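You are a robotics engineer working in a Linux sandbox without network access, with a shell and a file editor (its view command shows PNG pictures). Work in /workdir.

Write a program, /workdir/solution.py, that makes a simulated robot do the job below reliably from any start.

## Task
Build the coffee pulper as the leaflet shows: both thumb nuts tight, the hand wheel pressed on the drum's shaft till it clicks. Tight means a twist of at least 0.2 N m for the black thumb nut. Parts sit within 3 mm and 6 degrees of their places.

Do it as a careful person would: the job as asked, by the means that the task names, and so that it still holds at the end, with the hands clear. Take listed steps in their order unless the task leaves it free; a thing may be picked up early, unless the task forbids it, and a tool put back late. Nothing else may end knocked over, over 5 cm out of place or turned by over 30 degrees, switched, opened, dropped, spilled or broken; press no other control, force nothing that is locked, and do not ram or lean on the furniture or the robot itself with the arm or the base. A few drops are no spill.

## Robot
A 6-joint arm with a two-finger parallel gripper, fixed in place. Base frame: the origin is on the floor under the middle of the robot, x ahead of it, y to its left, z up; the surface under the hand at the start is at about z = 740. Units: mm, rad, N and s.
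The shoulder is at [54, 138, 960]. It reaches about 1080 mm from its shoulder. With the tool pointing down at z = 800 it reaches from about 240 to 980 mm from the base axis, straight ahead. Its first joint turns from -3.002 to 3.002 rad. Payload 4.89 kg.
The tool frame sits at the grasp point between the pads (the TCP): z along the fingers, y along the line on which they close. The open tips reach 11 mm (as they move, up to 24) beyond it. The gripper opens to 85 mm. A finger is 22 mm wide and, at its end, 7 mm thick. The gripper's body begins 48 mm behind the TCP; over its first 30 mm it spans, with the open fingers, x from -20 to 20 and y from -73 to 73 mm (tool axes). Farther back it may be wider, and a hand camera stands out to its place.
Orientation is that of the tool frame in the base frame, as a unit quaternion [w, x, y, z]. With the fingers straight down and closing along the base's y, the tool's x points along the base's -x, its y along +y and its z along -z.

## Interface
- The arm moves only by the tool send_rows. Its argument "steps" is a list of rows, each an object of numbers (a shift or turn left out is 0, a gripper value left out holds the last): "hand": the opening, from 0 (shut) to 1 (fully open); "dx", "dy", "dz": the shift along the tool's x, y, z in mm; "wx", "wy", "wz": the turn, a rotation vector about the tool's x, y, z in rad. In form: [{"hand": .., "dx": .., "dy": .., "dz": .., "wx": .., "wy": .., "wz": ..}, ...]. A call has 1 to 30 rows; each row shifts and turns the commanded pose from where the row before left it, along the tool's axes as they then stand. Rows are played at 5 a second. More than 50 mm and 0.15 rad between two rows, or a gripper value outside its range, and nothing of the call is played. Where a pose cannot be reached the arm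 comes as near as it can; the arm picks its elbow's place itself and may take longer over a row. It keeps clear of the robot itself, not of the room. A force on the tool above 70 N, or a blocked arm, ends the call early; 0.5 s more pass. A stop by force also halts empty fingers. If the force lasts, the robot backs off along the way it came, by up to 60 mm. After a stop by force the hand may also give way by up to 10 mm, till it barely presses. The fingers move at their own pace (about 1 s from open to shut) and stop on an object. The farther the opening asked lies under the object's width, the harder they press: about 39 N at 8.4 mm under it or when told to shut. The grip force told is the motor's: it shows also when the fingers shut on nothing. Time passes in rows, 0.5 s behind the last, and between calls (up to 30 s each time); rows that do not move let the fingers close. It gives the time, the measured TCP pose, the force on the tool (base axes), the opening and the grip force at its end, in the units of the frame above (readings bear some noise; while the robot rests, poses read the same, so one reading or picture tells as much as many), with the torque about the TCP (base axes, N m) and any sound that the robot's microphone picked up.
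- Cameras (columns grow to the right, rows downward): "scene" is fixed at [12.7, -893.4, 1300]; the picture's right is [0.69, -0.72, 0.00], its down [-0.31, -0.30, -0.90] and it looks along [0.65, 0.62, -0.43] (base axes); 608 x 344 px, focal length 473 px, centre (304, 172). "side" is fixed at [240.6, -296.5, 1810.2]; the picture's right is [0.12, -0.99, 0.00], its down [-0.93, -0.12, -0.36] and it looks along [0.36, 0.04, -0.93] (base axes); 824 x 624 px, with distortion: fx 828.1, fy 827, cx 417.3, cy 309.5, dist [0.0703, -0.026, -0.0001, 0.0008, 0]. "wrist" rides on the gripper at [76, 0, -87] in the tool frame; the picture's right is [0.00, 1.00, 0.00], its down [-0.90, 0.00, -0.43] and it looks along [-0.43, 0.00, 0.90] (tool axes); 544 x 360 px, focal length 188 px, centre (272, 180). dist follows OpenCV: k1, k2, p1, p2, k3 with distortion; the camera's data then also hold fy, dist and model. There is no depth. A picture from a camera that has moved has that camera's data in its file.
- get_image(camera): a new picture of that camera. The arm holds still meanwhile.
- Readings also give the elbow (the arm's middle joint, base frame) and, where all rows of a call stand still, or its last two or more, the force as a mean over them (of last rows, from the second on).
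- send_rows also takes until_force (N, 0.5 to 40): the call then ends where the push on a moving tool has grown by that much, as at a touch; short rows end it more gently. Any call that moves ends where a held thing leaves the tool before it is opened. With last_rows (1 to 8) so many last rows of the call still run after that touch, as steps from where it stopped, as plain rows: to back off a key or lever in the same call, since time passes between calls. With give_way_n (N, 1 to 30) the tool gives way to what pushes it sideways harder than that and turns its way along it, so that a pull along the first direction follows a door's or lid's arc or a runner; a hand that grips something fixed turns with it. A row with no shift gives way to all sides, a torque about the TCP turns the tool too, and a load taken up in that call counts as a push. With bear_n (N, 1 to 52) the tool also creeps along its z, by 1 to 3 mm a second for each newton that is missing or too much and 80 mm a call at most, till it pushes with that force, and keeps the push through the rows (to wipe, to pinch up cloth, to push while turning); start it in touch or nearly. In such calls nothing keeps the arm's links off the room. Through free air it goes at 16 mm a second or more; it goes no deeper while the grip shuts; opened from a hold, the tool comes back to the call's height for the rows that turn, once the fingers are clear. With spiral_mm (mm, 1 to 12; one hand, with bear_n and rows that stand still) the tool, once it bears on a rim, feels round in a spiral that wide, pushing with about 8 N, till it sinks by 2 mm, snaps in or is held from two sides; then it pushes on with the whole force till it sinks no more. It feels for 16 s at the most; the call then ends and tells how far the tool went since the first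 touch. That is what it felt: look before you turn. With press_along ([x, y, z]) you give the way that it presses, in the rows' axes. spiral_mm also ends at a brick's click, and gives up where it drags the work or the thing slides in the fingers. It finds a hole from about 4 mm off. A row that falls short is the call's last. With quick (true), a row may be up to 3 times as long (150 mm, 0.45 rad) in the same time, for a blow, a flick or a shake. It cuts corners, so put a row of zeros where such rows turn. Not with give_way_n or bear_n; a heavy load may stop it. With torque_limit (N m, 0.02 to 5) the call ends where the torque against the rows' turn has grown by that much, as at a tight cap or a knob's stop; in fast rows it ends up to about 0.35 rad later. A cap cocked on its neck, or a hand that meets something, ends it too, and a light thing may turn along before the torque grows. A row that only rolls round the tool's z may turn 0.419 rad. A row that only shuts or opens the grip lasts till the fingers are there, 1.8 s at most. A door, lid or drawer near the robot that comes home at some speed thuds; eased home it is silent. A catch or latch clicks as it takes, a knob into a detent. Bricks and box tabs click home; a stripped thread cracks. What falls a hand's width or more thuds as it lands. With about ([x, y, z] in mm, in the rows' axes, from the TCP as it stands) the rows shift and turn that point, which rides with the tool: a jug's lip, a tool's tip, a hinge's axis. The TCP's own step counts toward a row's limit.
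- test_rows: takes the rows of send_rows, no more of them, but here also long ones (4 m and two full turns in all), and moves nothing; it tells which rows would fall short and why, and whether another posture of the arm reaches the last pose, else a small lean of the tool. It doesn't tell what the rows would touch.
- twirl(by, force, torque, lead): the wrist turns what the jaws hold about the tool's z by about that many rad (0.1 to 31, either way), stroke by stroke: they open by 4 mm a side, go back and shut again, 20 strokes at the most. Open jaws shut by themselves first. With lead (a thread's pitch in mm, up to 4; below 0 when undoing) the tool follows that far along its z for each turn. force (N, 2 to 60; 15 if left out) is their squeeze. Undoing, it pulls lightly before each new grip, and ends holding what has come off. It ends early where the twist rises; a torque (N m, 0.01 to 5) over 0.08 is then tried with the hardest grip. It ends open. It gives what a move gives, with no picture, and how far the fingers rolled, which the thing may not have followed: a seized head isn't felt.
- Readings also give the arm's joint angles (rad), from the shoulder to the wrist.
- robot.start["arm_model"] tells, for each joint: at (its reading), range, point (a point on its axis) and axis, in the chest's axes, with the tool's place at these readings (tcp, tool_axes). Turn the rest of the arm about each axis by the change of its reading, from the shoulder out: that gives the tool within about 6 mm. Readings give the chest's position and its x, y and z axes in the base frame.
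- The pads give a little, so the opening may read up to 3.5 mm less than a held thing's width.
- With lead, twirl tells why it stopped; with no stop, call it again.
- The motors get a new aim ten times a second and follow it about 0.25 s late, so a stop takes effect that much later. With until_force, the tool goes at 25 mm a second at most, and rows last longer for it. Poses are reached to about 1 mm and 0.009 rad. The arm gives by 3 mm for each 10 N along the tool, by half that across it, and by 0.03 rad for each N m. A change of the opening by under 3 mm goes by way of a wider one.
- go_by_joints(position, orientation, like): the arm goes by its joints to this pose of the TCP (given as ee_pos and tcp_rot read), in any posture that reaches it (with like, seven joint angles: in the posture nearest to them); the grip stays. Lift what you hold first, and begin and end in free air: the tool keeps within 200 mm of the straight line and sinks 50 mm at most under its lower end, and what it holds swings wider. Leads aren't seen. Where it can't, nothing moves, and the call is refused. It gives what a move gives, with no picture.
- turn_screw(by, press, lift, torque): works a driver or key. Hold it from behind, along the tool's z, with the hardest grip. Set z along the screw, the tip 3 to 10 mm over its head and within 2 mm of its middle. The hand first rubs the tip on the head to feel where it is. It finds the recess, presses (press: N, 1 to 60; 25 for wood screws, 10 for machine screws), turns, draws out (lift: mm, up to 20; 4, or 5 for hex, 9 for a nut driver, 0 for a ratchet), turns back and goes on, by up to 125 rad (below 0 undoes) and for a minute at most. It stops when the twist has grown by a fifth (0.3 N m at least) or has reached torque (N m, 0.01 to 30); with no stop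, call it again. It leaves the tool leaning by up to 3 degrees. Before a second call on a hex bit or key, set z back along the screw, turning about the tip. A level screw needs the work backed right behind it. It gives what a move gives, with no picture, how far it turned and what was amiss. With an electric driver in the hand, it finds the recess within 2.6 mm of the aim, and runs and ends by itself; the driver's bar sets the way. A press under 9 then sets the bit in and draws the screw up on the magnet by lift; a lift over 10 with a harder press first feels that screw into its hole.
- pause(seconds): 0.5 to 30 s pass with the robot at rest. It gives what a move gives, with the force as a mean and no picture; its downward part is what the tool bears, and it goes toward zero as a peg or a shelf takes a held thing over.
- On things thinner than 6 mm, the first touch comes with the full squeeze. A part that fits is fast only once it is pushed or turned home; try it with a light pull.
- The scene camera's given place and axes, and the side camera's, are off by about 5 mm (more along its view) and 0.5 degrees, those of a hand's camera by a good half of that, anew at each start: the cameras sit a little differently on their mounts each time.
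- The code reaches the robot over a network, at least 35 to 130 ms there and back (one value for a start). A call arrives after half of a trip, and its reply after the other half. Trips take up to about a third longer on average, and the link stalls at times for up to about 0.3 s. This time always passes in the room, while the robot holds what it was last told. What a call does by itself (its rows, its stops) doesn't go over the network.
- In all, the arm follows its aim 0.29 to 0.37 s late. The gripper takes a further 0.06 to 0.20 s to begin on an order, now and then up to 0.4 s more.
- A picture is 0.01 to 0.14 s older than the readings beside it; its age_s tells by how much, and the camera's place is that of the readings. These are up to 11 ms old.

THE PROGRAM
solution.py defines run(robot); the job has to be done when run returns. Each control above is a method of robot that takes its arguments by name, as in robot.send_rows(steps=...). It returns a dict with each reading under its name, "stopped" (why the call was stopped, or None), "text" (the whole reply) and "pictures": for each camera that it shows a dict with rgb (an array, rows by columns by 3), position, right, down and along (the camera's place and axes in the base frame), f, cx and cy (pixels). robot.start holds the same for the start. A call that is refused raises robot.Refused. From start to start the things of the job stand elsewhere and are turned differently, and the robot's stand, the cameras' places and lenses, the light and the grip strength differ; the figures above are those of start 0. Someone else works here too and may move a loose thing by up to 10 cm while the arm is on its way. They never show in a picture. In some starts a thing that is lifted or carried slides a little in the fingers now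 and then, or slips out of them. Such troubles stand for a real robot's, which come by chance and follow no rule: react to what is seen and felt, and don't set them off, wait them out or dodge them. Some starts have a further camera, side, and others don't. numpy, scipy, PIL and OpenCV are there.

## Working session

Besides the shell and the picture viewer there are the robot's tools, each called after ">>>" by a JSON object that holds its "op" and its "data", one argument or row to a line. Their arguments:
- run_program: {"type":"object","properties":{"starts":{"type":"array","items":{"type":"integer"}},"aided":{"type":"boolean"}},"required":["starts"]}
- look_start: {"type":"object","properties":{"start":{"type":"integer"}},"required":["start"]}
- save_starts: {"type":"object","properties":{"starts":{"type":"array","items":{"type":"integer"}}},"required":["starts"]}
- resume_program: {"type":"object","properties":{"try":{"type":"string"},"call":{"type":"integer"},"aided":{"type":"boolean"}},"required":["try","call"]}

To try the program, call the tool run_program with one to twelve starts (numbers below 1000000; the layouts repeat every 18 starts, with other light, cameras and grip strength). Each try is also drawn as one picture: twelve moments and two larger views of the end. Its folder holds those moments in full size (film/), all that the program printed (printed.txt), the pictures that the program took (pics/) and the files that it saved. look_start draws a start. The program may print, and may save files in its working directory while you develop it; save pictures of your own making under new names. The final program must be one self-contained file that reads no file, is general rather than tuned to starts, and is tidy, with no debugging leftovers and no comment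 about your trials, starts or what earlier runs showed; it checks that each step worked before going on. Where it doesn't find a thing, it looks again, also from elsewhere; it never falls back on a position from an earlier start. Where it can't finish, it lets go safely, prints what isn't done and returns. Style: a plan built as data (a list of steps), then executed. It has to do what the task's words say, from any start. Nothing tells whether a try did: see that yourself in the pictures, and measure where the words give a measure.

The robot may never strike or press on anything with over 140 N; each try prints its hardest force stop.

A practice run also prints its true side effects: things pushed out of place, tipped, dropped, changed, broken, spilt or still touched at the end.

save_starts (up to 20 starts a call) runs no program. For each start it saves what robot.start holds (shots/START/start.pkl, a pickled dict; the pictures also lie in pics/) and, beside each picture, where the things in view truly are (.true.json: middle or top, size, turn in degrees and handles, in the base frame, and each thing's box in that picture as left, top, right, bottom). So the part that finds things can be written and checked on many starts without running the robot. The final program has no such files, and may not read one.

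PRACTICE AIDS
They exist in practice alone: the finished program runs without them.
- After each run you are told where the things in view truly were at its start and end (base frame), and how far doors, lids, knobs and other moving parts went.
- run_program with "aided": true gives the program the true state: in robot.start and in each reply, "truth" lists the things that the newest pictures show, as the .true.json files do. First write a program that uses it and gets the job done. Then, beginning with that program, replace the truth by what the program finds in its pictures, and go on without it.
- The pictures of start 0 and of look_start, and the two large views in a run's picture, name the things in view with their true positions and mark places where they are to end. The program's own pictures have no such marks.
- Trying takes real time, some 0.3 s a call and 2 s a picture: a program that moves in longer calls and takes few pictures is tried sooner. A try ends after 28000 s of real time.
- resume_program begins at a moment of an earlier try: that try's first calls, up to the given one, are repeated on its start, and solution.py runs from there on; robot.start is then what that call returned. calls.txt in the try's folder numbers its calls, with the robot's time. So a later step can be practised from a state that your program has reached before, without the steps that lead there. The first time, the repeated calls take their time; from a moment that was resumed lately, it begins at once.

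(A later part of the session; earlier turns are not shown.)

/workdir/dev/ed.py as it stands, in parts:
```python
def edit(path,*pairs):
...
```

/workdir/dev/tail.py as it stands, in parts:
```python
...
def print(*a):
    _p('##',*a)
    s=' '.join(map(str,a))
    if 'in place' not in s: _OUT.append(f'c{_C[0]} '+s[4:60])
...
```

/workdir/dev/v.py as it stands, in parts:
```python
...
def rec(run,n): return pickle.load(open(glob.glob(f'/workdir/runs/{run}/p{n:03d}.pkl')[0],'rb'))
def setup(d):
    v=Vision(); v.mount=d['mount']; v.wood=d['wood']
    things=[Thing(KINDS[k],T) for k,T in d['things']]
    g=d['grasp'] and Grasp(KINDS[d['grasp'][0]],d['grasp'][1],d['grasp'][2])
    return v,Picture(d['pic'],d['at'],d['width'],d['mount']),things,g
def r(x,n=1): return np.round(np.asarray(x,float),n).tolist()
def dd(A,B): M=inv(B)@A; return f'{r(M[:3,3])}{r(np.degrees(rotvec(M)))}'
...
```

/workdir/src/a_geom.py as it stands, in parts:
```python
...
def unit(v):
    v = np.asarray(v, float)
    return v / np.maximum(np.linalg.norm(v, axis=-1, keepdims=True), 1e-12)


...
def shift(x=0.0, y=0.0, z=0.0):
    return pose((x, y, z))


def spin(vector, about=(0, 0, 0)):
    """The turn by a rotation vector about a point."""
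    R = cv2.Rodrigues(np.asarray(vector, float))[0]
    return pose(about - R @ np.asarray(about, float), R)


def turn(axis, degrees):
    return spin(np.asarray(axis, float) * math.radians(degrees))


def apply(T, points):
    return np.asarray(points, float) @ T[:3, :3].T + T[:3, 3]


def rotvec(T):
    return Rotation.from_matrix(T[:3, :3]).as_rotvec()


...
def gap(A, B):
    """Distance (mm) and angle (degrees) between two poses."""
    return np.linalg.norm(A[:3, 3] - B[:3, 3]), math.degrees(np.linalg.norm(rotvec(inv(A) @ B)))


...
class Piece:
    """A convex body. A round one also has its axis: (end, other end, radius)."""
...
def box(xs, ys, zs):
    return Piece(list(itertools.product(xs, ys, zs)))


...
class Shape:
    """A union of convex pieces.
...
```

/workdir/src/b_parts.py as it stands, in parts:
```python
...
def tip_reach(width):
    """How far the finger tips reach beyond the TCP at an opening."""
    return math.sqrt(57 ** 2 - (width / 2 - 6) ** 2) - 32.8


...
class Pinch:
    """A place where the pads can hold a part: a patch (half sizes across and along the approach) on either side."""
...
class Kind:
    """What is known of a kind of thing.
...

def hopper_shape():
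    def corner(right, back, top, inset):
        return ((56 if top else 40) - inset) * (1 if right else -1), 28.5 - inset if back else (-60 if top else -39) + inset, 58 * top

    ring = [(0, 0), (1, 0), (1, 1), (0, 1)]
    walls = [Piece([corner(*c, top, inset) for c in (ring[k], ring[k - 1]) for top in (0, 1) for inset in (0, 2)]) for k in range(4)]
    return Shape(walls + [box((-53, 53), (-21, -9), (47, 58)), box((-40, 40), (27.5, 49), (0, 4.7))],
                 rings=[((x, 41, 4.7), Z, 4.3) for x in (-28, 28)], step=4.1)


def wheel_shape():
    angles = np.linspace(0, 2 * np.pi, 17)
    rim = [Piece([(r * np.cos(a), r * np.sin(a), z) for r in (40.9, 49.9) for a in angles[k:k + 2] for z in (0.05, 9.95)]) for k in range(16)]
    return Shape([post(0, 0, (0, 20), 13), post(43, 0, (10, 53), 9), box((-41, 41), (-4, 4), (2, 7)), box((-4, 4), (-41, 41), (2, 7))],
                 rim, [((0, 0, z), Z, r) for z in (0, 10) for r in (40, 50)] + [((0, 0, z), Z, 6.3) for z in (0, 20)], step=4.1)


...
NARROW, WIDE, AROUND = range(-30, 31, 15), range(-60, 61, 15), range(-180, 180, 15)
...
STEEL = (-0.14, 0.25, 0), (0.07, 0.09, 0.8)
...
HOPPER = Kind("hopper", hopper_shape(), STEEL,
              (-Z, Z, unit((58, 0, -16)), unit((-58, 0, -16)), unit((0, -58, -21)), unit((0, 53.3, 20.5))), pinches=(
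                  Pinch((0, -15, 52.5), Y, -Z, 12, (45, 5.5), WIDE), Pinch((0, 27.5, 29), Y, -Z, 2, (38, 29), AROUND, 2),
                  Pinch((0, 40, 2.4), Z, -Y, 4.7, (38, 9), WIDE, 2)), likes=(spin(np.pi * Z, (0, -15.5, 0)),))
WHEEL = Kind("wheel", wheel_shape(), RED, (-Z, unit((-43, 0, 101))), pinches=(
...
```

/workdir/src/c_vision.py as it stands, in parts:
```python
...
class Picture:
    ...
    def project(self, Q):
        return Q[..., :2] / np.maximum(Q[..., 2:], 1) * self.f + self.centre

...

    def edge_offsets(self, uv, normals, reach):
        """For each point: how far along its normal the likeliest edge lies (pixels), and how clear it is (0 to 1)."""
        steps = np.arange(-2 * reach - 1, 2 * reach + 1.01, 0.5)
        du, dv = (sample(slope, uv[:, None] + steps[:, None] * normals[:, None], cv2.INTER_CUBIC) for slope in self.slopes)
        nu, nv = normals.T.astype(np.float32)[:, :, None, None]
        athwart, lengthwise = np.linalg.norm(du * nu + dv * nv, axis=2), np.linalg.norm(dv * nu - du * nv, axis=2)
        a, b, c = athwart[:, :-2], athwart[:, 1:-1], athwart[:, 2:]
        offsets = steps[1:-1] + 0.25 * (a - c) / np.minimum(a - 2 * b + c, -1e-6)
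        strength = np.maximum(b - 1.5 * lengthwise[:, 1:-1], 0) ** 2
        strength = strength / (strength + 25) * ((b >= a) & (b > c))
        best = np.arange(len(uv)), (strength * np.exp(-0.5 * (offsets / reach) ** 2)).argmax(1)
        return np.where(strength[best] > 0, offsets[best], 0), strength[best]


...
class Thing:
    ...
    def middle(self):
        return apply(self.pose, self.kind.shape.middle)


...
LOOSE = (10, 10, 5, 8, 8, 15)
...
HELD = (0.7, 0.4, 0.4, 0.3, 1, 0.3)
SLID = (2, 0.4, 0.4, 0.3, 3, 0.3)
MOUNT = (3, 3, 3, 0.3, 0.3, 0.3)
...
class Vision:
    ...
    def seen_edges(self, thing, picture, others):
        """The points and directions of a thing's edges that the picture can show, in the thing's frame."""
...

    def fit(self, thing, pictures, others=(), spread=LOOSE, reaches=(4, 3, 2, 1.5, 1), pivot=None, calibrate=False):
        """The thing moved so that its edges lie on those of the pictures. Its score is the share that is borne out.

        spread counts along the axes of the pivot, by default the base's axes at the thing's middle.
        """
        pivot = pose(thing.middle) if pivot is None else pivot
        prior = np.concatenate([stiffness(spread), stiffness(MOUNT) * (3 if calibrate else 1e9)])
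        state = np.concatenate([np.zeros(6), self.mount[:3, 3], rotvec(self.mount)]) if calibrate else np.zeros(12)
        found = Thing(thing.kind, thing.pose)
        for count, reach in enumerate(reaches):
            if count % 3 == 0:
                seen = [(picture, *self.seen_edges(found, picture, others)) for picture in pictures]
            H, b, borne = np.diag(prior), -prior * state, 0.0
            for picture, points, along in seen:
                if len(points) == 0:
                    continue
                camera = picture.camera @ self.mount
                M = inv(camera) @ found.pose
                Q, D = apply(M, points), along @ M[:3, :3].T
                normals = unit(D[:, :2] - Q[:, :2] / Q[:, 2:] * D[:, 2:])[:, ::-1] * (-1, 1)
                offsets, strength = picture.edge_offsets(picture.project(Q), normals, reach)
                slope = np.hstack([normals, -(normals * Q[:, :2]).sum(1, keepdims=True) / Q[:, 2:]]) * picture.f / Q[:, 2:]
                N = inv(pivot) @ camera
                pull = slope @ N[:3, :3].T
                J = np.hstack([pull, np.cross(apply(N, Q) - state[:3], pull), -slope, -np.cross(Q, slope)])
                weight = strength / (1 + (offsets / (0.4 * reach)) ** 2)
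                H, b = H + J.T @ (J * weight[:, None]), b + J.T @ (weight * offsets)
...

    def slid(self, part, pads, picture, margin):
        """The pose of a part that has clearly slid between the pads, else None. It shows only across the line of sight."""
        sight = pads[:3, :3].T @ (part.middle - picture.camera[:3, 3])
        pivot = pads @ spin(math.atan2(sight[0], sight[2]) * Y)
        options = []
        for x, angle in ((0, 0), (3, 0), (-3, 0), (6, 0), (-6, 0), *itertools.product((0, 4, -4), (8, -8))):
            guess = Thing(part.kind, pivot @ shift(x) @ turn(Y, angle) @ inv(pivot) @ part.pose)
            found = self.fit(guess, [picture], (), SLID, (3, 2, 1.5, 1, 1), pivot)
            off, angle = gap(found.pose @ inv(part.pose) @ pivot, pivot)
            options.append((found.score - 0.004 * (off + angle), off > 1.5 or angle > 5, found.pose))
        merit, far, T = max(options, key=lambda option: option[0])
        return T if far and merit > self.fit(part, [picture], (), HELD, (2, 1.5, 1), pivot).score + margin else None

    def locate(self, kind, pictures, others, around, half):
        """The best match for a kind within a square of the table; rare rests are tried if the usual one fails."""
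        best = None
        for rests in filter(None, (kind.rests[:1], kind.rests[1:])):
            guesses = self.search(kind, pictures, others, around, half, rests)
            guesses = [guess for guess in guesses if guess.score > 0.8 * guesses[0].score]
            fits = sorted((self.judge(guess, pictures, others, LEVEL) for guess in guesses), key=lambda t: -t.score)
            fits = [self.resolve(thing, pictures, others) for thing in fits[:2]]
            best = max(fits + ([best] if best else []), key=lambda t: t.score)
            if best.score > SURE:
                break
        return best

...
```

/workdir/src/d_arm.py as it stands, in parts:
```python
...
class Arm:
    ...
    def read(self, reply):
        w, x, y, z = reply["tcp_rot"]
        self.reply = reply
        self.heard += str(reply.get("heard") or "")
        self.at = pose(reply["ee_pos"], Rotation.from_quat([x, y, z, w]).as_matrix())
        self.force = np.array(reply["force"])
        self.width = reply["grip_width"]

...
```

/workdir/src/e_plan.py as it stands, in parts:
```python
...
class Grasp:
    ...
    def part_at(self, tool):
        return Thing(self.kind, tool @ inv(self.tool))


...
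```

View /workdir/o.png

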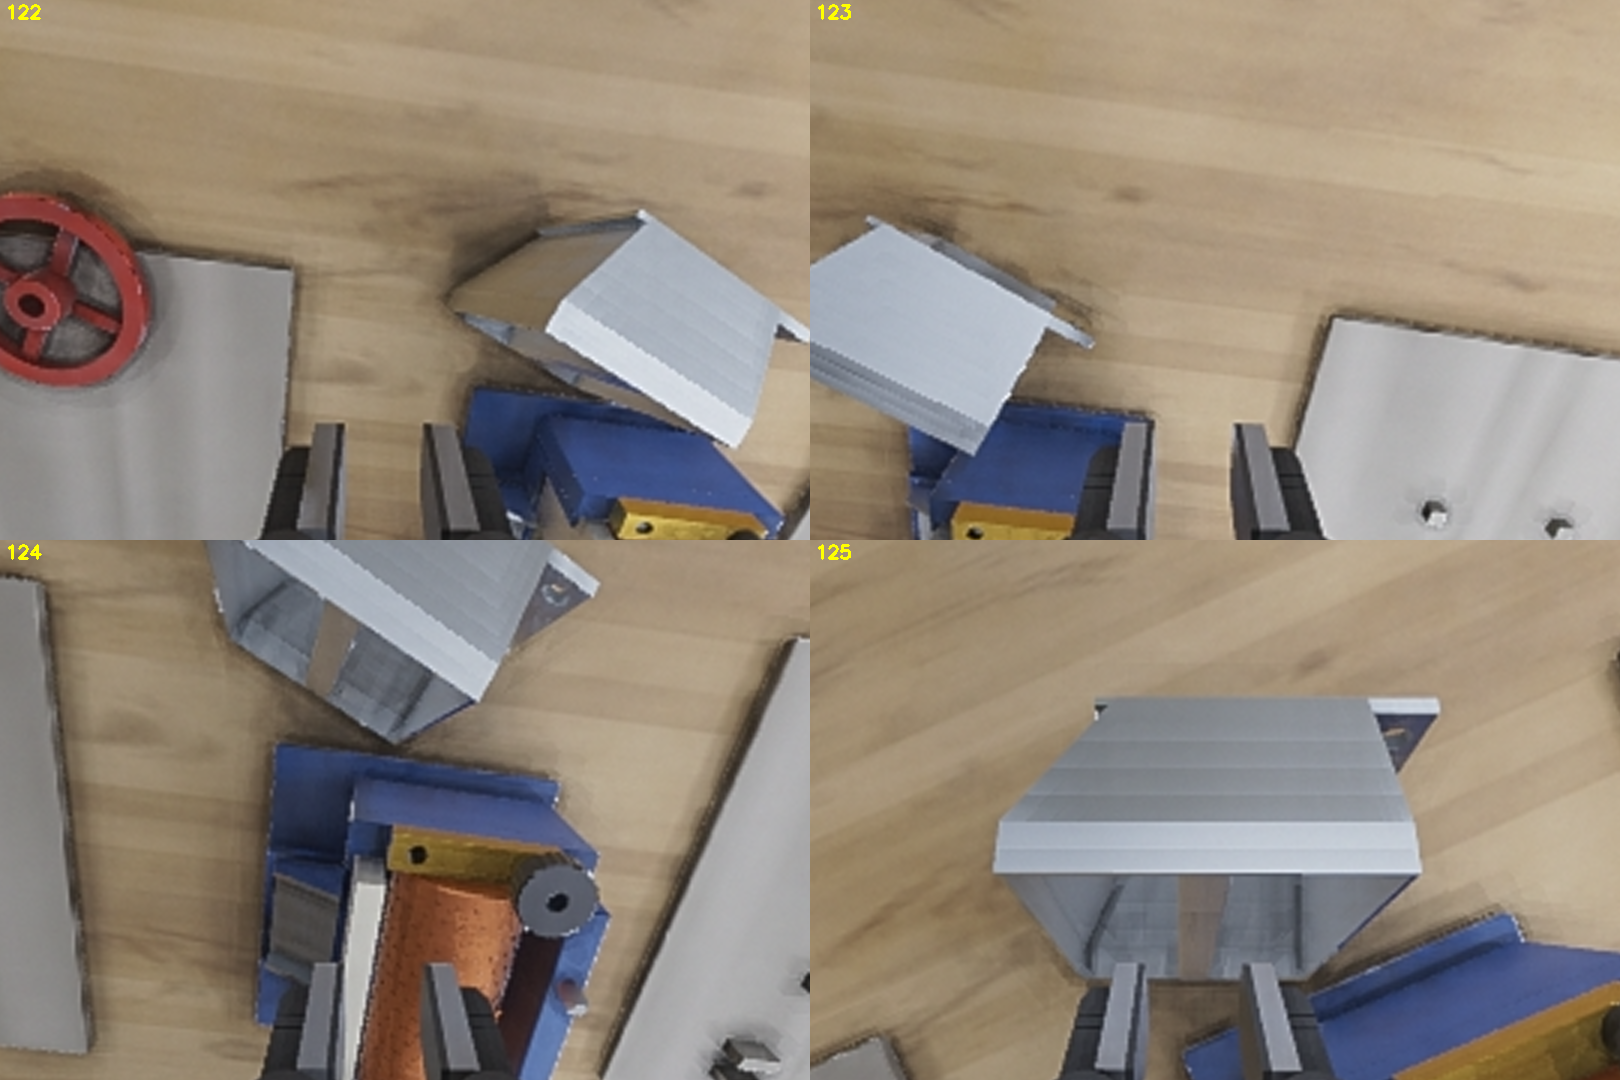

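```bash
cd /workdir && export OMP_NUM_THREADS=1; cat > dev/fh.py <<'E'
exec(open('/workdir/dev/v.py').read())
P=dict(band=46,tx=56,ty=-60,bx=40,by=-39,back=28.5,wall=2,lip=-42,fl=4.7,fy=49,b0=-21,b1=-9,bz=47,top=58,hy=41,hx=28,fx=40)
def shape(p):
    def corner(right,back,z,inset):
        top=z>0
        return ((p['tx'] if top else p['bx'])-inset)*(1 if right else -1), p['back']-inset if back else (p['ty'] if top else p['by'])+inset, z
    ring=[(0,0),(1,0),(1,1),(0,1)]
    walls=[Piece([corner(*c,z,i) for c in (ring[k],ring[k-1]) for z in zs for i in (0,p['wall'])]) for k in range(4) for zs in ((0,p['band']),(p['band'],p['top']))]
    return Shape(walls+[box((-p['tx']+1,p['tx']-1),(p['b0'],p['b1']),(p['bz'],p['top'])),box((-p['fx'],p['fx']),(p['back']-1,p['fy']),(0,p['fl'])),box((-p['fx'],p['fx']),(p['lip'],p['by']+1),(0,p['fl']))],rings=[((x,p['hy'],p['fl']),Z,4.3) for x in (-p['hx'],p['hx'])],step=4.1)
sets=[]
for run,ns in (('015_start1',(122,123,124,125)),('015_start1',(92,93,94,95)),('015_start8',(80,81,82,83)),('015_start8',(86,87,88)),('015_start0',(91,92,93,94))):
    v,_,things,_=setup(rec(run,ns[-1])); pics=[setup(rec(run,n))[1] for n in ns]
    h=[t for t in things if t.kind is HOPPER][0]; sets.append([v,pics,h.pose,[t for t in things if t is not h]])
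def score(p,keep=False):
    k=Kind('hopper',shape(p),STEEL); out=[]
    for s in sets:
        f=s[0].fit(Thing(k,s[2]),s[1],s[3],LOOSE,(3,2,1.5,1) if keep else (1.5,1))
        if keep: s[2]=f.pose
        out.append(f.score)
    return np.array(out)
print([round(s[0].fit(Thing(HOPPER,s[2]),s[1],s[3],LOOSE).score,3) for s in sets])
print(score(P,True)); best=score(P).sum()
for step in (1.5,0.7,0.35):
    for key in P:
        if key in('hy','hx'): continue
        for sg in (1,-1):
            moved=False
            while True:
                q=dict(P); q[key]+=sg*step; sc=score(q).sum()
                if sc>best+0.001: P,best,moved=q,sc,True
                else: break
            if moved: break
    print(step,{k:round(v,1) for k,v in P.items()},score(P,True).round(3)); best=score(P).sum()
E
time python dev/fh.py
```

```text
[np.float64(0.501), np.float64(0.598), np.float64(0.561), np.float64(0.487), np.float64(0.485)]
[0.55794238 0.56350586 0.51675054 0.48121118 0.47224304]
1.5 {'band': 46, 'tx': 56, 'ty': -60, 'bx': 40, 'by': -39, 'back': 30.0, 'wall': 2, 'lip': -40.5, 'fl': 4.7, 'fy': 49, 'b0': -21, 'b1': -9, 'bz': 45.5, 'top': 58, 'hy': 41, 'hx': 28, 'fx': 40} [0.645 0.604 0.54  0.571 0.525]
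0.7 {'band': 46, 'tx': 56, 'ty': -60, 'bx': 40, 'by': -39, 'back': 30.0, 'wall': 2, 'lip': -40.5, 'fl': 4.7, 'fy': 49, 'b0': -21, 'b1': -9, 'bz': 46.2, 'top': 58, 'hy': 41, 'hx': 28, 'fx': 40} [0.644 0.605 0.542 0.571 0.529]
0.35 {'band': 46.4, 'tx': 56, 'ty': -60.4, 'bx': 40.4, 'by': -38.6, 'back': 30.0, 'wall': 2, 'lip': -40.5, 'fl': 4.7, 'fy': 49, 'b0': -21, 'b1': -9, 'bz': 45.9, 'top': 58, 'hy': 41, 'hx': 28, 'fx': 40} [0.643 0.614 0.544 0.593 0.537]
real	0m20.201s
user	0m19.968s
sys	0m0.152s
```

```bash
cd /workdir && export OMP_NUM_THREADS=1; cat > /tmp/e1.py <<'E'
import sys; sys.path.insert(0,'/workdir/dev'); from ed import edit
edit('b_parts.py',('def hopper_shape','def wheel_shape'),'''def hopper_shape():
    def corner(right, back, z, inset):
        return ((56 if z else 40) - inset) * (1 if right else -1), 30 - inset if back else (-60 if z else -39) + inset, z

    ring = [(0, 0), (1, 0), (1, 1), (0, 1)]
    walls = [Piece([corner(*c, z, inset) for c in (ring[k], ring[k - 1]) for z in zs for inset in (0, 2)])
             for k in range(4) for zs in ((0, 46), (46, 58))]
    return Shape(walls + [box((-55, 55), (-21, -9), (46, 58)), box((-40, 40), (29, 49), (0, 4.7)), box((-40, 40), (-40.5, -38), (0, 4.7))],
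                 rings=[((x, 41, 4.7), Z, 4.3) for x in (-28, 28)], step=4.1)


''',
"unit((58, 0, -16)), unit((-58, 0, -16)), unit((0, -58, -21)), unit((0, 53.3, 20.5))","unit((46, 0, -16)), unit((-46, 0, -16)), unit((0, -46, -19.5)), unit((0, 53.3, 19))",
"Pinch((0, -15, 52.5), Y, -Z, 12, (45, 5.5), WIDE), Pinch((0, 27.5, 29)","Pinch((0, -15, 52), Y, -Z, 12, (45, 6), WIDE), Pinch((0, 29, 29)",
"spin(np.pi * Z, (0, -15.5, 0))","spin(np.pi * Z, (0, -15, 0))")
edit('c_vision.py',
"""    def edge_offsets(self, uv, normals, reach):
        \"\"\"For each point: how far along its normal the likeliest edge lies (pixels), and how clear it is (0 to 1).\"\"\"
        steps =""","""    def find_edges(self, Q, along, reach):
        \"\"\"For points on edges (in the camera's frame): the normals in the picture, how far along them the likeliest
        edge lies (pixels), and how clear it is (0 to 1).\"\"\"
        uv, normals = self.project(Q), unit(along[:, :2] - Q[:, :2] / Q[:, 2:] * along[:, 2:])[:, ::-1] * (-1, 1)
        steps =""",
"return np.where(strength[best] > 0, offsets[best], 0), strength[best]","return normals, np.where(strength[best] > 0, offsets[best], 0), strength[best]",
("                Q, D = apply(M, points)","                slope = "),"""                Q = apply(M, points)
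                normals, offsets, strength = picture.find_edges(Q, along @ M[:3, :3].T, reach)
""",
"pivot=None, calibrate=False):","pivot=None, marks=None, calibrate=False):",
"""by default the base's axes at the thing's middle.
""","""by default the base's axes at the thing's middle.
        marks are edges to use in place of the shape's.
""",
"(picture, *self.seen_edges(found, picture, others))","(picture, *(marks or self.seen_edges(found, picture, others)))",
("    def slid(","    def locate("),'''    def marks(self, part, pads, picture):
        """The clear edges of a held part just where a picture shows them, in the part's frame."""
        found, eye = self.fit(part, [picture], (), HELD, (3, 2, 1.5, 1), pads), inv(picture.camera @ self.mount)
        points, along = self.seen_edges(found, picture, ())
        if len(points) == 0:
            return points, along
        Q = apply(eye @ found.pose, points)
        normals, offsets, strength = picture.find_edges(Q, along @ (eye @ found.pose)[:3, :3].T, 1.5)
        Q[:, :2] += normals * offsets[:, None] * Q[:, 2:] / picture.f
        return apply(inv(eye @ part.pose), Q)[strength > 0.5], along[strength > 0.5]

    def slid(self, part, pads, picture, marks, margin):
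        """The pose of a part that has clearly slid or turned between the pads, else None."""
        options = []
        for x, z, angle in itertools.product((0, 4, -4), (0, 4, 8) if marks else (0,), (0, 8, -8)):
            guess = Thing(part.kind, pads @ shift(x, 0, z) @ turn(Y, angle) @ inv(pads) @ part.pose)
            found = self.fit(guess, [picture], (), SLID if marks else TURNED, (4, 3, 2, 1.5, 1, 1), pads, marks)
            off, angle = gap(found.pose @ inv(part.pose) @ pads, pads)
            options.append((found.score - 0.004 * (off + angle), off > 1 or angle > 2.5, found.pose))
        merit, far, T = max(options, key=lambda option: option[0])
        return T if far and merit > self.fit(part, [picture], (), HELD, (1.5, 1), pads, marks).score + margin else None

''',
"SLID = (2, 0.4, 0.4, 0.3, 3, 0.3)","TURNED = (1, 0.4, 0.4, 0.3, 4, 0.3)\nSLID = (3, 0.4, 3, 0.5, 4, 0.5)")
E
python /tmp/e1.py; cat > dev/h3.py <<'E'
exec(open('/workdir/dev/v.py').read())
rng=np.random.default_rng(0)
for run in sorted(glob.glob('/workdir/runs/'+sys.argv[1])):
    ref=None
    for f in sorted(glob.glob(run+'/p???.pkl')):
        d=pickle.load(open(f,'rb'))
        if not d['grasp']: ref=None; continue
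        v,p,things,g=setup(d); pads=d['at']@shift(z=tip_reach(g.width)-6)
        if ref is None:
            g0=g; part=g.part_at(d['at']); ref=v.marks(part,pads,p); T=v.slid(part,pads,p,None,0.12)
            if T is not None: print(run[-11:],f[-8:-4],g.kind.name,'ABS',dd(T@inv(part.pose)@pads,pads))
            continue
        part=g0.part_at(d['at']); t0=time.time()
        base=v.fit(part,[p],(),SLID,(3,2,1.5,1),pads,ref); out=''
        for x,z,a in ((0,-5,0),(-3,-3,0),(0,-8,5),(2,0,-9)):
            wrong=Thing(g.kind,pads@shift(x,0,z)@turn(Y,a)@inv(pads)@part.pose)
            T=v.slid(wrong,pads,p,ref,0.06)
            M=None if T is None else inv(pads)@T@inv(part.pose)@pads
            out+=' -' if T is None else f' {M[0,3]:.1f},{M[2,3]:.1f},{np.degrees(rotvec(M))[1]:.0f}'
        T=v.slid(part,pads,p,ref,0.06)
        print(run[-11:],f[-8:-4],g.kind.name,len(ref[0]),f'{base.score:.2f}','same' if T is None else 'SLID '+dd(T@inv(part.pose)@pads,pads),out)
E
python dev/h3.py '015_start*'
```

```text
/015_start0 p020 drum 64 0.47 same  -0.6,-0.0,-0 -0.6,-0.4,-0 -0.7,0.1,-0 -0.6,0.1,-0
/015_start0 p029 cap 102 0.68 same  -0.5,0.0,1 -0.6,0.2,1 -0.7,0.4,2 -0.6,0.2,1
/015_start0 p038 cap 95 0.57 same  0.9,-1.8,3 0.6,-1.5,3 0.6,-1.6,4 1.0,-1.9,3
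/015_start0 p046 nut ABS [-1.3, 0.2, 0.4][-0.0, 1.6, -0.0]
/015_start0 p047 nut 41 0.53 same  1.7,-1.5,1 1.5,-1.3,1 1.1,-0.6,1 1.2,-0.8,1
/015_start0 p056 nut 40 0.33 same  1.9,-1.7,1 1.7,-1.6,1 2.7,-2.9,3 1.3,-1.0,0
/015_start0 p065 plate 40 0.68 same  -1.0,-0.4,1 -0.4,-0.2,0 -1.9,-0.4,2 0.3,-0.2,-0
/015_start0 p087 chute 96 0.51 SLID [0.7, -0.3, -1.6][-0.1, -0.4, 0.2]  0.7,-1.7,-0 0.8,-1.9,-0 1.0,-1.8,-1 1.5,-1.5,-3
/015_start0 p096 hopper 247 0.64 same  -0.6,0.0,0 -0.6,-0.0,0 -0.6,-0.0,0 -0.6,0.0,0
/015_start0 p105 wheel 232 0.58 SLID [-0.5, 0.3, -1.1][0.2, -2.0, 0.1]  -0.5,-1.2,-2 -0.5,-1.1,-2 -0.5,-1.1,-2 -0.5,-1.1,-2
/015_start1 p020 drum 79 0.57 same  -0.2,-1.3,-0 -0.3,-0.7,0 -0.3,-0.7,0 -0.3,-0.9,0
/015_start1 p028 cap ABS [-1.2, 0.1, 0.0][0.0, -11.3, -0.0]
/015_start1 p029 cap 95 0.68 same  0.8,-0.7,-0 0.8,-0.6,0 0.7,-0.5,0 0.6,-0.4,-0
/015_start1 p038 cap 100 0.75 same  1.1,-2.0,0 0.4,-1.2,0 0.9,-1.8,1 0.7,-1.5,0
/015_start1 p047 nut 46 0.60 same  -0.4,-0.4,0 -0.1,-0.8,0 -0.5,-0.2,1 -0.6,-0.1,0
/015_start1 p056 nut 44 0.49 same  0.6,-0.7,1 0.4,-0.3,1 0.6,-0.5,2 0.7,-0.7,1
/015_start1 p065 plate 29 0.56 same  - -5.1,1.7,5 -5.2,1.4,6 -3.1,1.7,3
/015_start1 p066 plate 29 0.57 same  -4.7,1.1,2 - -5.7,1.0,3 -3.1,1.8,0
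/015_start1 p088 chute 106 0.59 SLID [-0.6, 0.7, -0.5][-0.2, 2.2, -0.3]  -0.5,-0.6,2 -0.5,-0.8,2 -0.5,-1.0,4 -0.4,-0.7,2
/015_start1 p097 hopper 254 0.70 same  0.0,0.2,0 0.1,0.2,0 -0.1,-0.2,-1 2.6,-0.0,-0
/015_start1 p098 hopper 254 0.59 SLID [-0.3, 0.1, 2.4][-0.5, 1.1, 0.3]  -0.3,2.3,1 0.3,2.1,0 0.5,2.0,0 -0.4,2.3,1
/015_start1 p099 hopper 254 0.61 SLID [-0.2, 0.1, 1.9][-0.7, 0.0, 0.5]  -0.2,1.8,0 0.4,2.1,0 -2.0,1.8,-0 -0.4,2.7,0
/015_start1 p100 hopper 254 0.61 SLID [-0.3, -0.1, 2.3][-0.5, 0.5, 0.4]  -0.3,2.4,1 -2.1,2.0,-0 -2.1,1.8,-1 -0.4,2.5,0
/015_start8 p020 drum 85 0.59 same  -0.3,0.3,0 -0.3,-0.1,0 -0.3,-0.2,0 -0.3,0.4,0
/015_start8 p021 drum 85 0.33 same  -1.0,1.4,-2 -0.5,-1.9,-2 -1.0,0.5,-2 -1.1,1.5,-2
/015_start8 p022 drum 85 0.24 SLID [-1.1, 0.5, 1.6][-0.1, -5.5, 0.8]  -0.6,-1.3,-8 -0.8,0.5,-5 -0.6,-1.7,-6 -1.5,1.7,-6
/015_start8 p031 cap 95 0.71 same  0.7,-1.3,-0 0.7,-1.4,-1 0.7,-1.3,-1 0.6,-1.2,-1
/015_start8 p040 cap 97 0.75 SLID [2.0, 0.1, -2.0][-0.0, 0.7, -0.0]  2.1,-2.2,1 1.9,-2.0,1 2.0,-2.1,1 1.7,-1.7,0
/015_start8 p049 nut 42 0.62 same  0.6,-0.6,0 0.5,-0.5,0 1.0,-1.2,1 0.7,-0.7,0
/015_start8 p058 nut 38 0.52 same  0.1,-1.4,0 -0.0,-1.2,0 0.2,-1.6,1 -0.3,-0.9,-0
/015_start8 p067 plate 34 0.61 same  0.1,-3.5,2 0.1,-2.9,2 0.1,-3.4,2 0.1,-2.6,2
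/015_start8 p076 chute 102 0.44 SLID [2.0, 0.0, -3.8][-0.1, 1.1, 0.2]  2.1,-3.9,1 2.3,-4.3,1 -4.4,-6.0,19 7.6,2.4,-23
/015_start8 p085 hopper 256 0.72 same  0.1,0.3,-0 0.1,0.3,-0 0.1,0.3,-0 -2.0,0.4,0
/015_start8 p094 wheel 31 0.38 same  -0.5,-0.0,1 1.0,-2.1,2 0.5,-2.4,4 -1.4,1.2,0
```

```bash
cd /workdir && export OMP_NUM_THREADS=1; head -12 runs/014_start3/printed.txt | cut -c1-200; python - <<'E'
exec(open('/workdir/dev/v.py').read())
for n in (16,17,18,19):
    d=rec('014_start3',n); print(n,r(-d['at'][2,:3],2),r(d['at'][:3,3]),d['grasp'] and r(d['grasp'][1],2))
E
```

```text
[44|103|c28] stock fr[315,614,799]0.48 le[568,789,872]0.32 dr[145,782,777]0.56 ho[539,534,778]0.50 pl[204,847,785]0.59 wh[463,391,775]0.62 ch[79,711,769]0.56 ca[383,478,746]0.46 ca[441,304,746]0.45 nu
[79|122|c32] p16 inspect drum [145.3, 782.3, 776.5] 0.56 moved 0.2 tilt 1
[79|123|c32]  choose cost 1.7 w56 g0.0 lean 4>55 z814 last=True
[98|135|c43]  p17 picked w 55.7 [0.5, 0.0, -0.5][0.0, 0.0, 0.0]
    p18 hold 0.15>0.56 n108 [3.0, -0.3, 2.0][-0.0, -1.1, -0.2] TAKEN
    p18 frame 0.48 n756 [-0.2, 0.1] -0.0
    p19 hold 0.36>0.40 n116 [-0.1, 0.1, 4.0][-0.0, 0.6, 0.1] 
    p19 frame 0.49 n1033 [0.1, -0.5] 0.2
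    p20 hold 0.35>0.42 n108 [0.0, -0.1, -0.5][-0.0, 0.5, 0.0] 
[115|151|c55]  push 0 [0.5, 0.2, 16.5] -> [-0.1, -0.2, -0.2] F [-0.0, 3.0, 1.0] True
    p22 frame 0.54 n1139 [0.3, 0.2] -0.1
[125|156|c61]  p22 sits True 0.53 n229 [0.2, 0.3] [0.2, -0.1, -0.1]
16 [0.0, -0.0, 1.0] [66.9, 837.6, 928.2] None
17 [-0.0, 0.08, 1.0] [130.0, 790.2, 832.8] None
18 [-0.0, 0.0, 1.0] [202.5, 705.7, 990.7] [[0.0, 1.0, 0.0, 0.0], [0.0, 0.0, 1.0, -11.23], [1.0, 0.0, 0.0, 0.53], [0.0, 0.0, 0.0, 1.0]]
19 [-0.01, 0.82, 0.57] [323.7, 612.7, 838.6] [[0.0, 1.0, -0.0, 0.3], [-0.02, 0.0, 1.0, -13.19], [1.0, -0.0, 0.02, -2.54], [0.0, 0.0, 0.0, 1.0]]
```

```bash
cd /workdir && export OMP_NUM_THREADS=1; cat > /tmp/e1.py <<'E'
import sys; sys.path.insert(0,'/workdir/dev'); from ed import edit
edit('c_vision.py',("    def slid(","    def locate("),'''    def slid(self, part, pads, picture, marks, margin):
        """The pose of a part that has clearly slid or turned between the pads, else None. Sliding down is likeliest."""
        pivot, options = pads @ spin(math.atan2(-pads[2, 0], -pads[2, 2]) * Y), []
        for x, z, angle in itertools.product((0, 3, -3), (0, 4, 8) if marks else (0,), (0, 8, -8)):
            guess = Thing(part.kind, pivot @ shift(x, 0, z) @ turn(Y, angle) @ inv(pivot) @ part.pose)
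            found = self.fit(guess, [picture], (), SLID if marks else TURNED, (4, 3, 2, 1.5, 1, 1), pivot, marks)
            slide = inv(pivot) @ found.pose @ inv(part.pose) @ pivot
            off, angle = gap(slide, np.eye(4))
            options.append((found.score - 0.015 * abs(slide[0, 3]) - 0.004 * (off + angle), off > 1.5 or angle > 3, found.pose))
        merit, far, T = max(options, key=lambda option: option[0])
        return T if far and merit > self.fit(part, [picture], (), HELD, (2, 1.5, 1), pads, marks).score + margin else None

''',"TURNED = (1, 0.4, 0.4, 0.3, 4, 0.3)\nSLID = (3, 0.4, 3, 0.5, 4, 0.5)","TURNED = (0.7, 0.4, 0.4, 0.3, 3, 0.3)\nSLID = (0.4, 0.4, 3, 0.5, 3, 0.5)")
E
python /tmp/e1.py; sed -i 's/T=v.slid(part,pads,p,ref,0.06)/T=v.slid(part,pads,p,ref,0.03)/; s/,0.06)/,0.1)/' dev/h3.py; python dev/h3.py '015_start*' | cut -c2-
```

```text
015_start0 p020 drum 64 0.46 same  -0.5,-0.3,-0 -0.5,-0.1,-0 -0.4,-1.2,1 -0.7,0.3,-0
015_start0 p029 cap 102 0.67 same  -0.1,-0.6,1 -0.2,-0.5,1 -0.2,-0.4,2 -0.8,0.6,1
015_start0 p038 cap 95 0.56 same  0.2,-0.8,3 0.1,-0.8,3 0.1,-1.0,5 1.9,-2.9,2
015_start0 p047 nut 41 0.51 same  0.1,0.6,0 0.2,0.5,0 1.1,-0.7,0 1.9,-1.7,1
015_start0 p056 nut 40 0.33 same  0.1,0.5,-0 0.0,0.6,-0 1.1,-0.8,-1 -
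015_start0 p065 plate 40 0.68 same  -0.1,-0.3,0 -2.9,-0.2,2 -0.1,-0.5,1 1.9,-0.1,-2
015_start0 p087 chute 96 0.49 same  0.2,-1.4,1 0.2,-1.3,1 1.1,-1.7,-2 -
015_start0 p096 hopper 247 0.64 same  -0.4,-0.1,0 -0.7,0.2,0 -0.6,-0.1,0 -0.7,0.1,0
015_start0 p105 wheel 232 0.57 same  -0.5,-1.0,-2 -0.5,-1.2,-2 -0.5,-1.3,-2 -0.5,-1.3,-2
015_start1 p020 drum 79 0.56 same  -0.2,-1.4,-0 -0.2,-1.3,-0 -0.2,-0.9,0 -0.4,-0.6,-0
015_start1 p028 cap ABS [-1.5, 0.1, 0.4][0.0, -10.8, -0.0]
015_start1 p029 cap 95 0.67 same  0.2,0.1,-1 -0.2,0.7,-0 -0.2,0.7,-0 1.9,-2.1,0
015_start1 p038 cap 100 0.74 same  0.2,-0.9,-0 0.2,-0.9,0 1.0,-1.8,-0 1.9,-2.9,0
015_start1 p047 nut 46 0.60 same  -0.1,-0.8,0 -0.1,-0.7,0 -0.1,-0.8,1 -0.9,0.4,0
015_start1 p056 nut 44 0.48 same  0.1,0.1,1 0.1,-0.0,0 0.3,-0.2,2 1.8,-2.2,1
015_start1 p065 plate 29 0.53 SLID [-0.1, -0.1, -0.9][-0.0, 4.2, -0.1]  - - -0.0,-0.7,4 5.0,-0.2,-1
015_start1 p066 plate 29 0.56 same  - - -0.1,-1.3,1 -
015_start1 p088 chute 106 0.60 same  -0.0,-0.9,1 -0.4,-1.5,5 -0.1,-1.7,4 -
015_start1 p097 hopper 254 0.70 same  0.0,0.2,0 0.0,0.1,0 0.2,0.7,2 -0.5,2.1,0
015_start1 p098 hopper 254 0.59 SLID [-0.3, 0.1, 2.3][-0.5, 1.1, 0.3]  -0.3,2.5,1 -0.3,2.4,1 0.5,2.0,0 -0.4,2.5,1
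015_start1 p099 hopper 254 0.61 SLID [-0.2, 0.1, 1.8][-0.7, 0.0, 0.5]  -0.2,1.8,0 -0.1,2.3,1 1.1,-5.6,-2 -0.3,2.2,0
015_start1 p100 hopper 254 0.61 SLID [-0.3, -0.1, 2.3][-0.5, 0.6, 0.4]  -0.3,2.4,1 -0.3,2.3,1 -2.1,1.8,-1 -0.4,2.3,0
015_start8 p020 drum 85 0.58 same  -0.3,0.3,0 -0.3,-0.0,0 -0.6,0.2,-0 -0.4,0.2,0
015_start8 p021 drum 85 0.30 same  - - - -
015_start8 p022 drum 85 0.22 SLID [-0.8, 0.5, 1.5][-0.1, -5.0, 0.8]  -0.7,0.3,-5 -0.8,1.8,-5 -1.4,0.4,-6 -0.9,0.4,-8
015_start8 p031 cap 95 0.71 same  0.2,-0.5,-0 0.2,-0.6,-0 1.0,-1.9,-1 1.7,-3.0,-1
015_start8 p040 cap 97 0.70 same  3.0,-3.3,1 1.0,-0.7,-1 1.2,-1.1,-0 2.0,-2.1,0
015_start8 p049 nut 42 0.62 same  0.1,0.0,0 0.1,0.1,0 0.9,-1.1,-0 1.8,-2.2,0
015_start8 p058 nut 38 0.53 same  -0.0,-1.3,0 -0.0,-1.2,0 0.2,-1.6,2 -1.0,0.0,-0
015_start8 p067 plate 34 0.59 same  - - 0.2,-3.5,2 2.1,-2.4,-0
015_start8 p076 chute 102 0.38 same  2.8,-5.1,1 -3.8,8.8,5 -4.5,-5.7,19 -
015_start8 p085 hopper 256 0.72 same  0.1,0.3,-0 0.1,0.3,-0 0.1,0.3,-0 -0.2,1.2,-0
015_start8 p094 wheel 31 0.37 same  2.3,-2.7,1 -0.3,-0.2,0 3.3,-4.7,4 -
```

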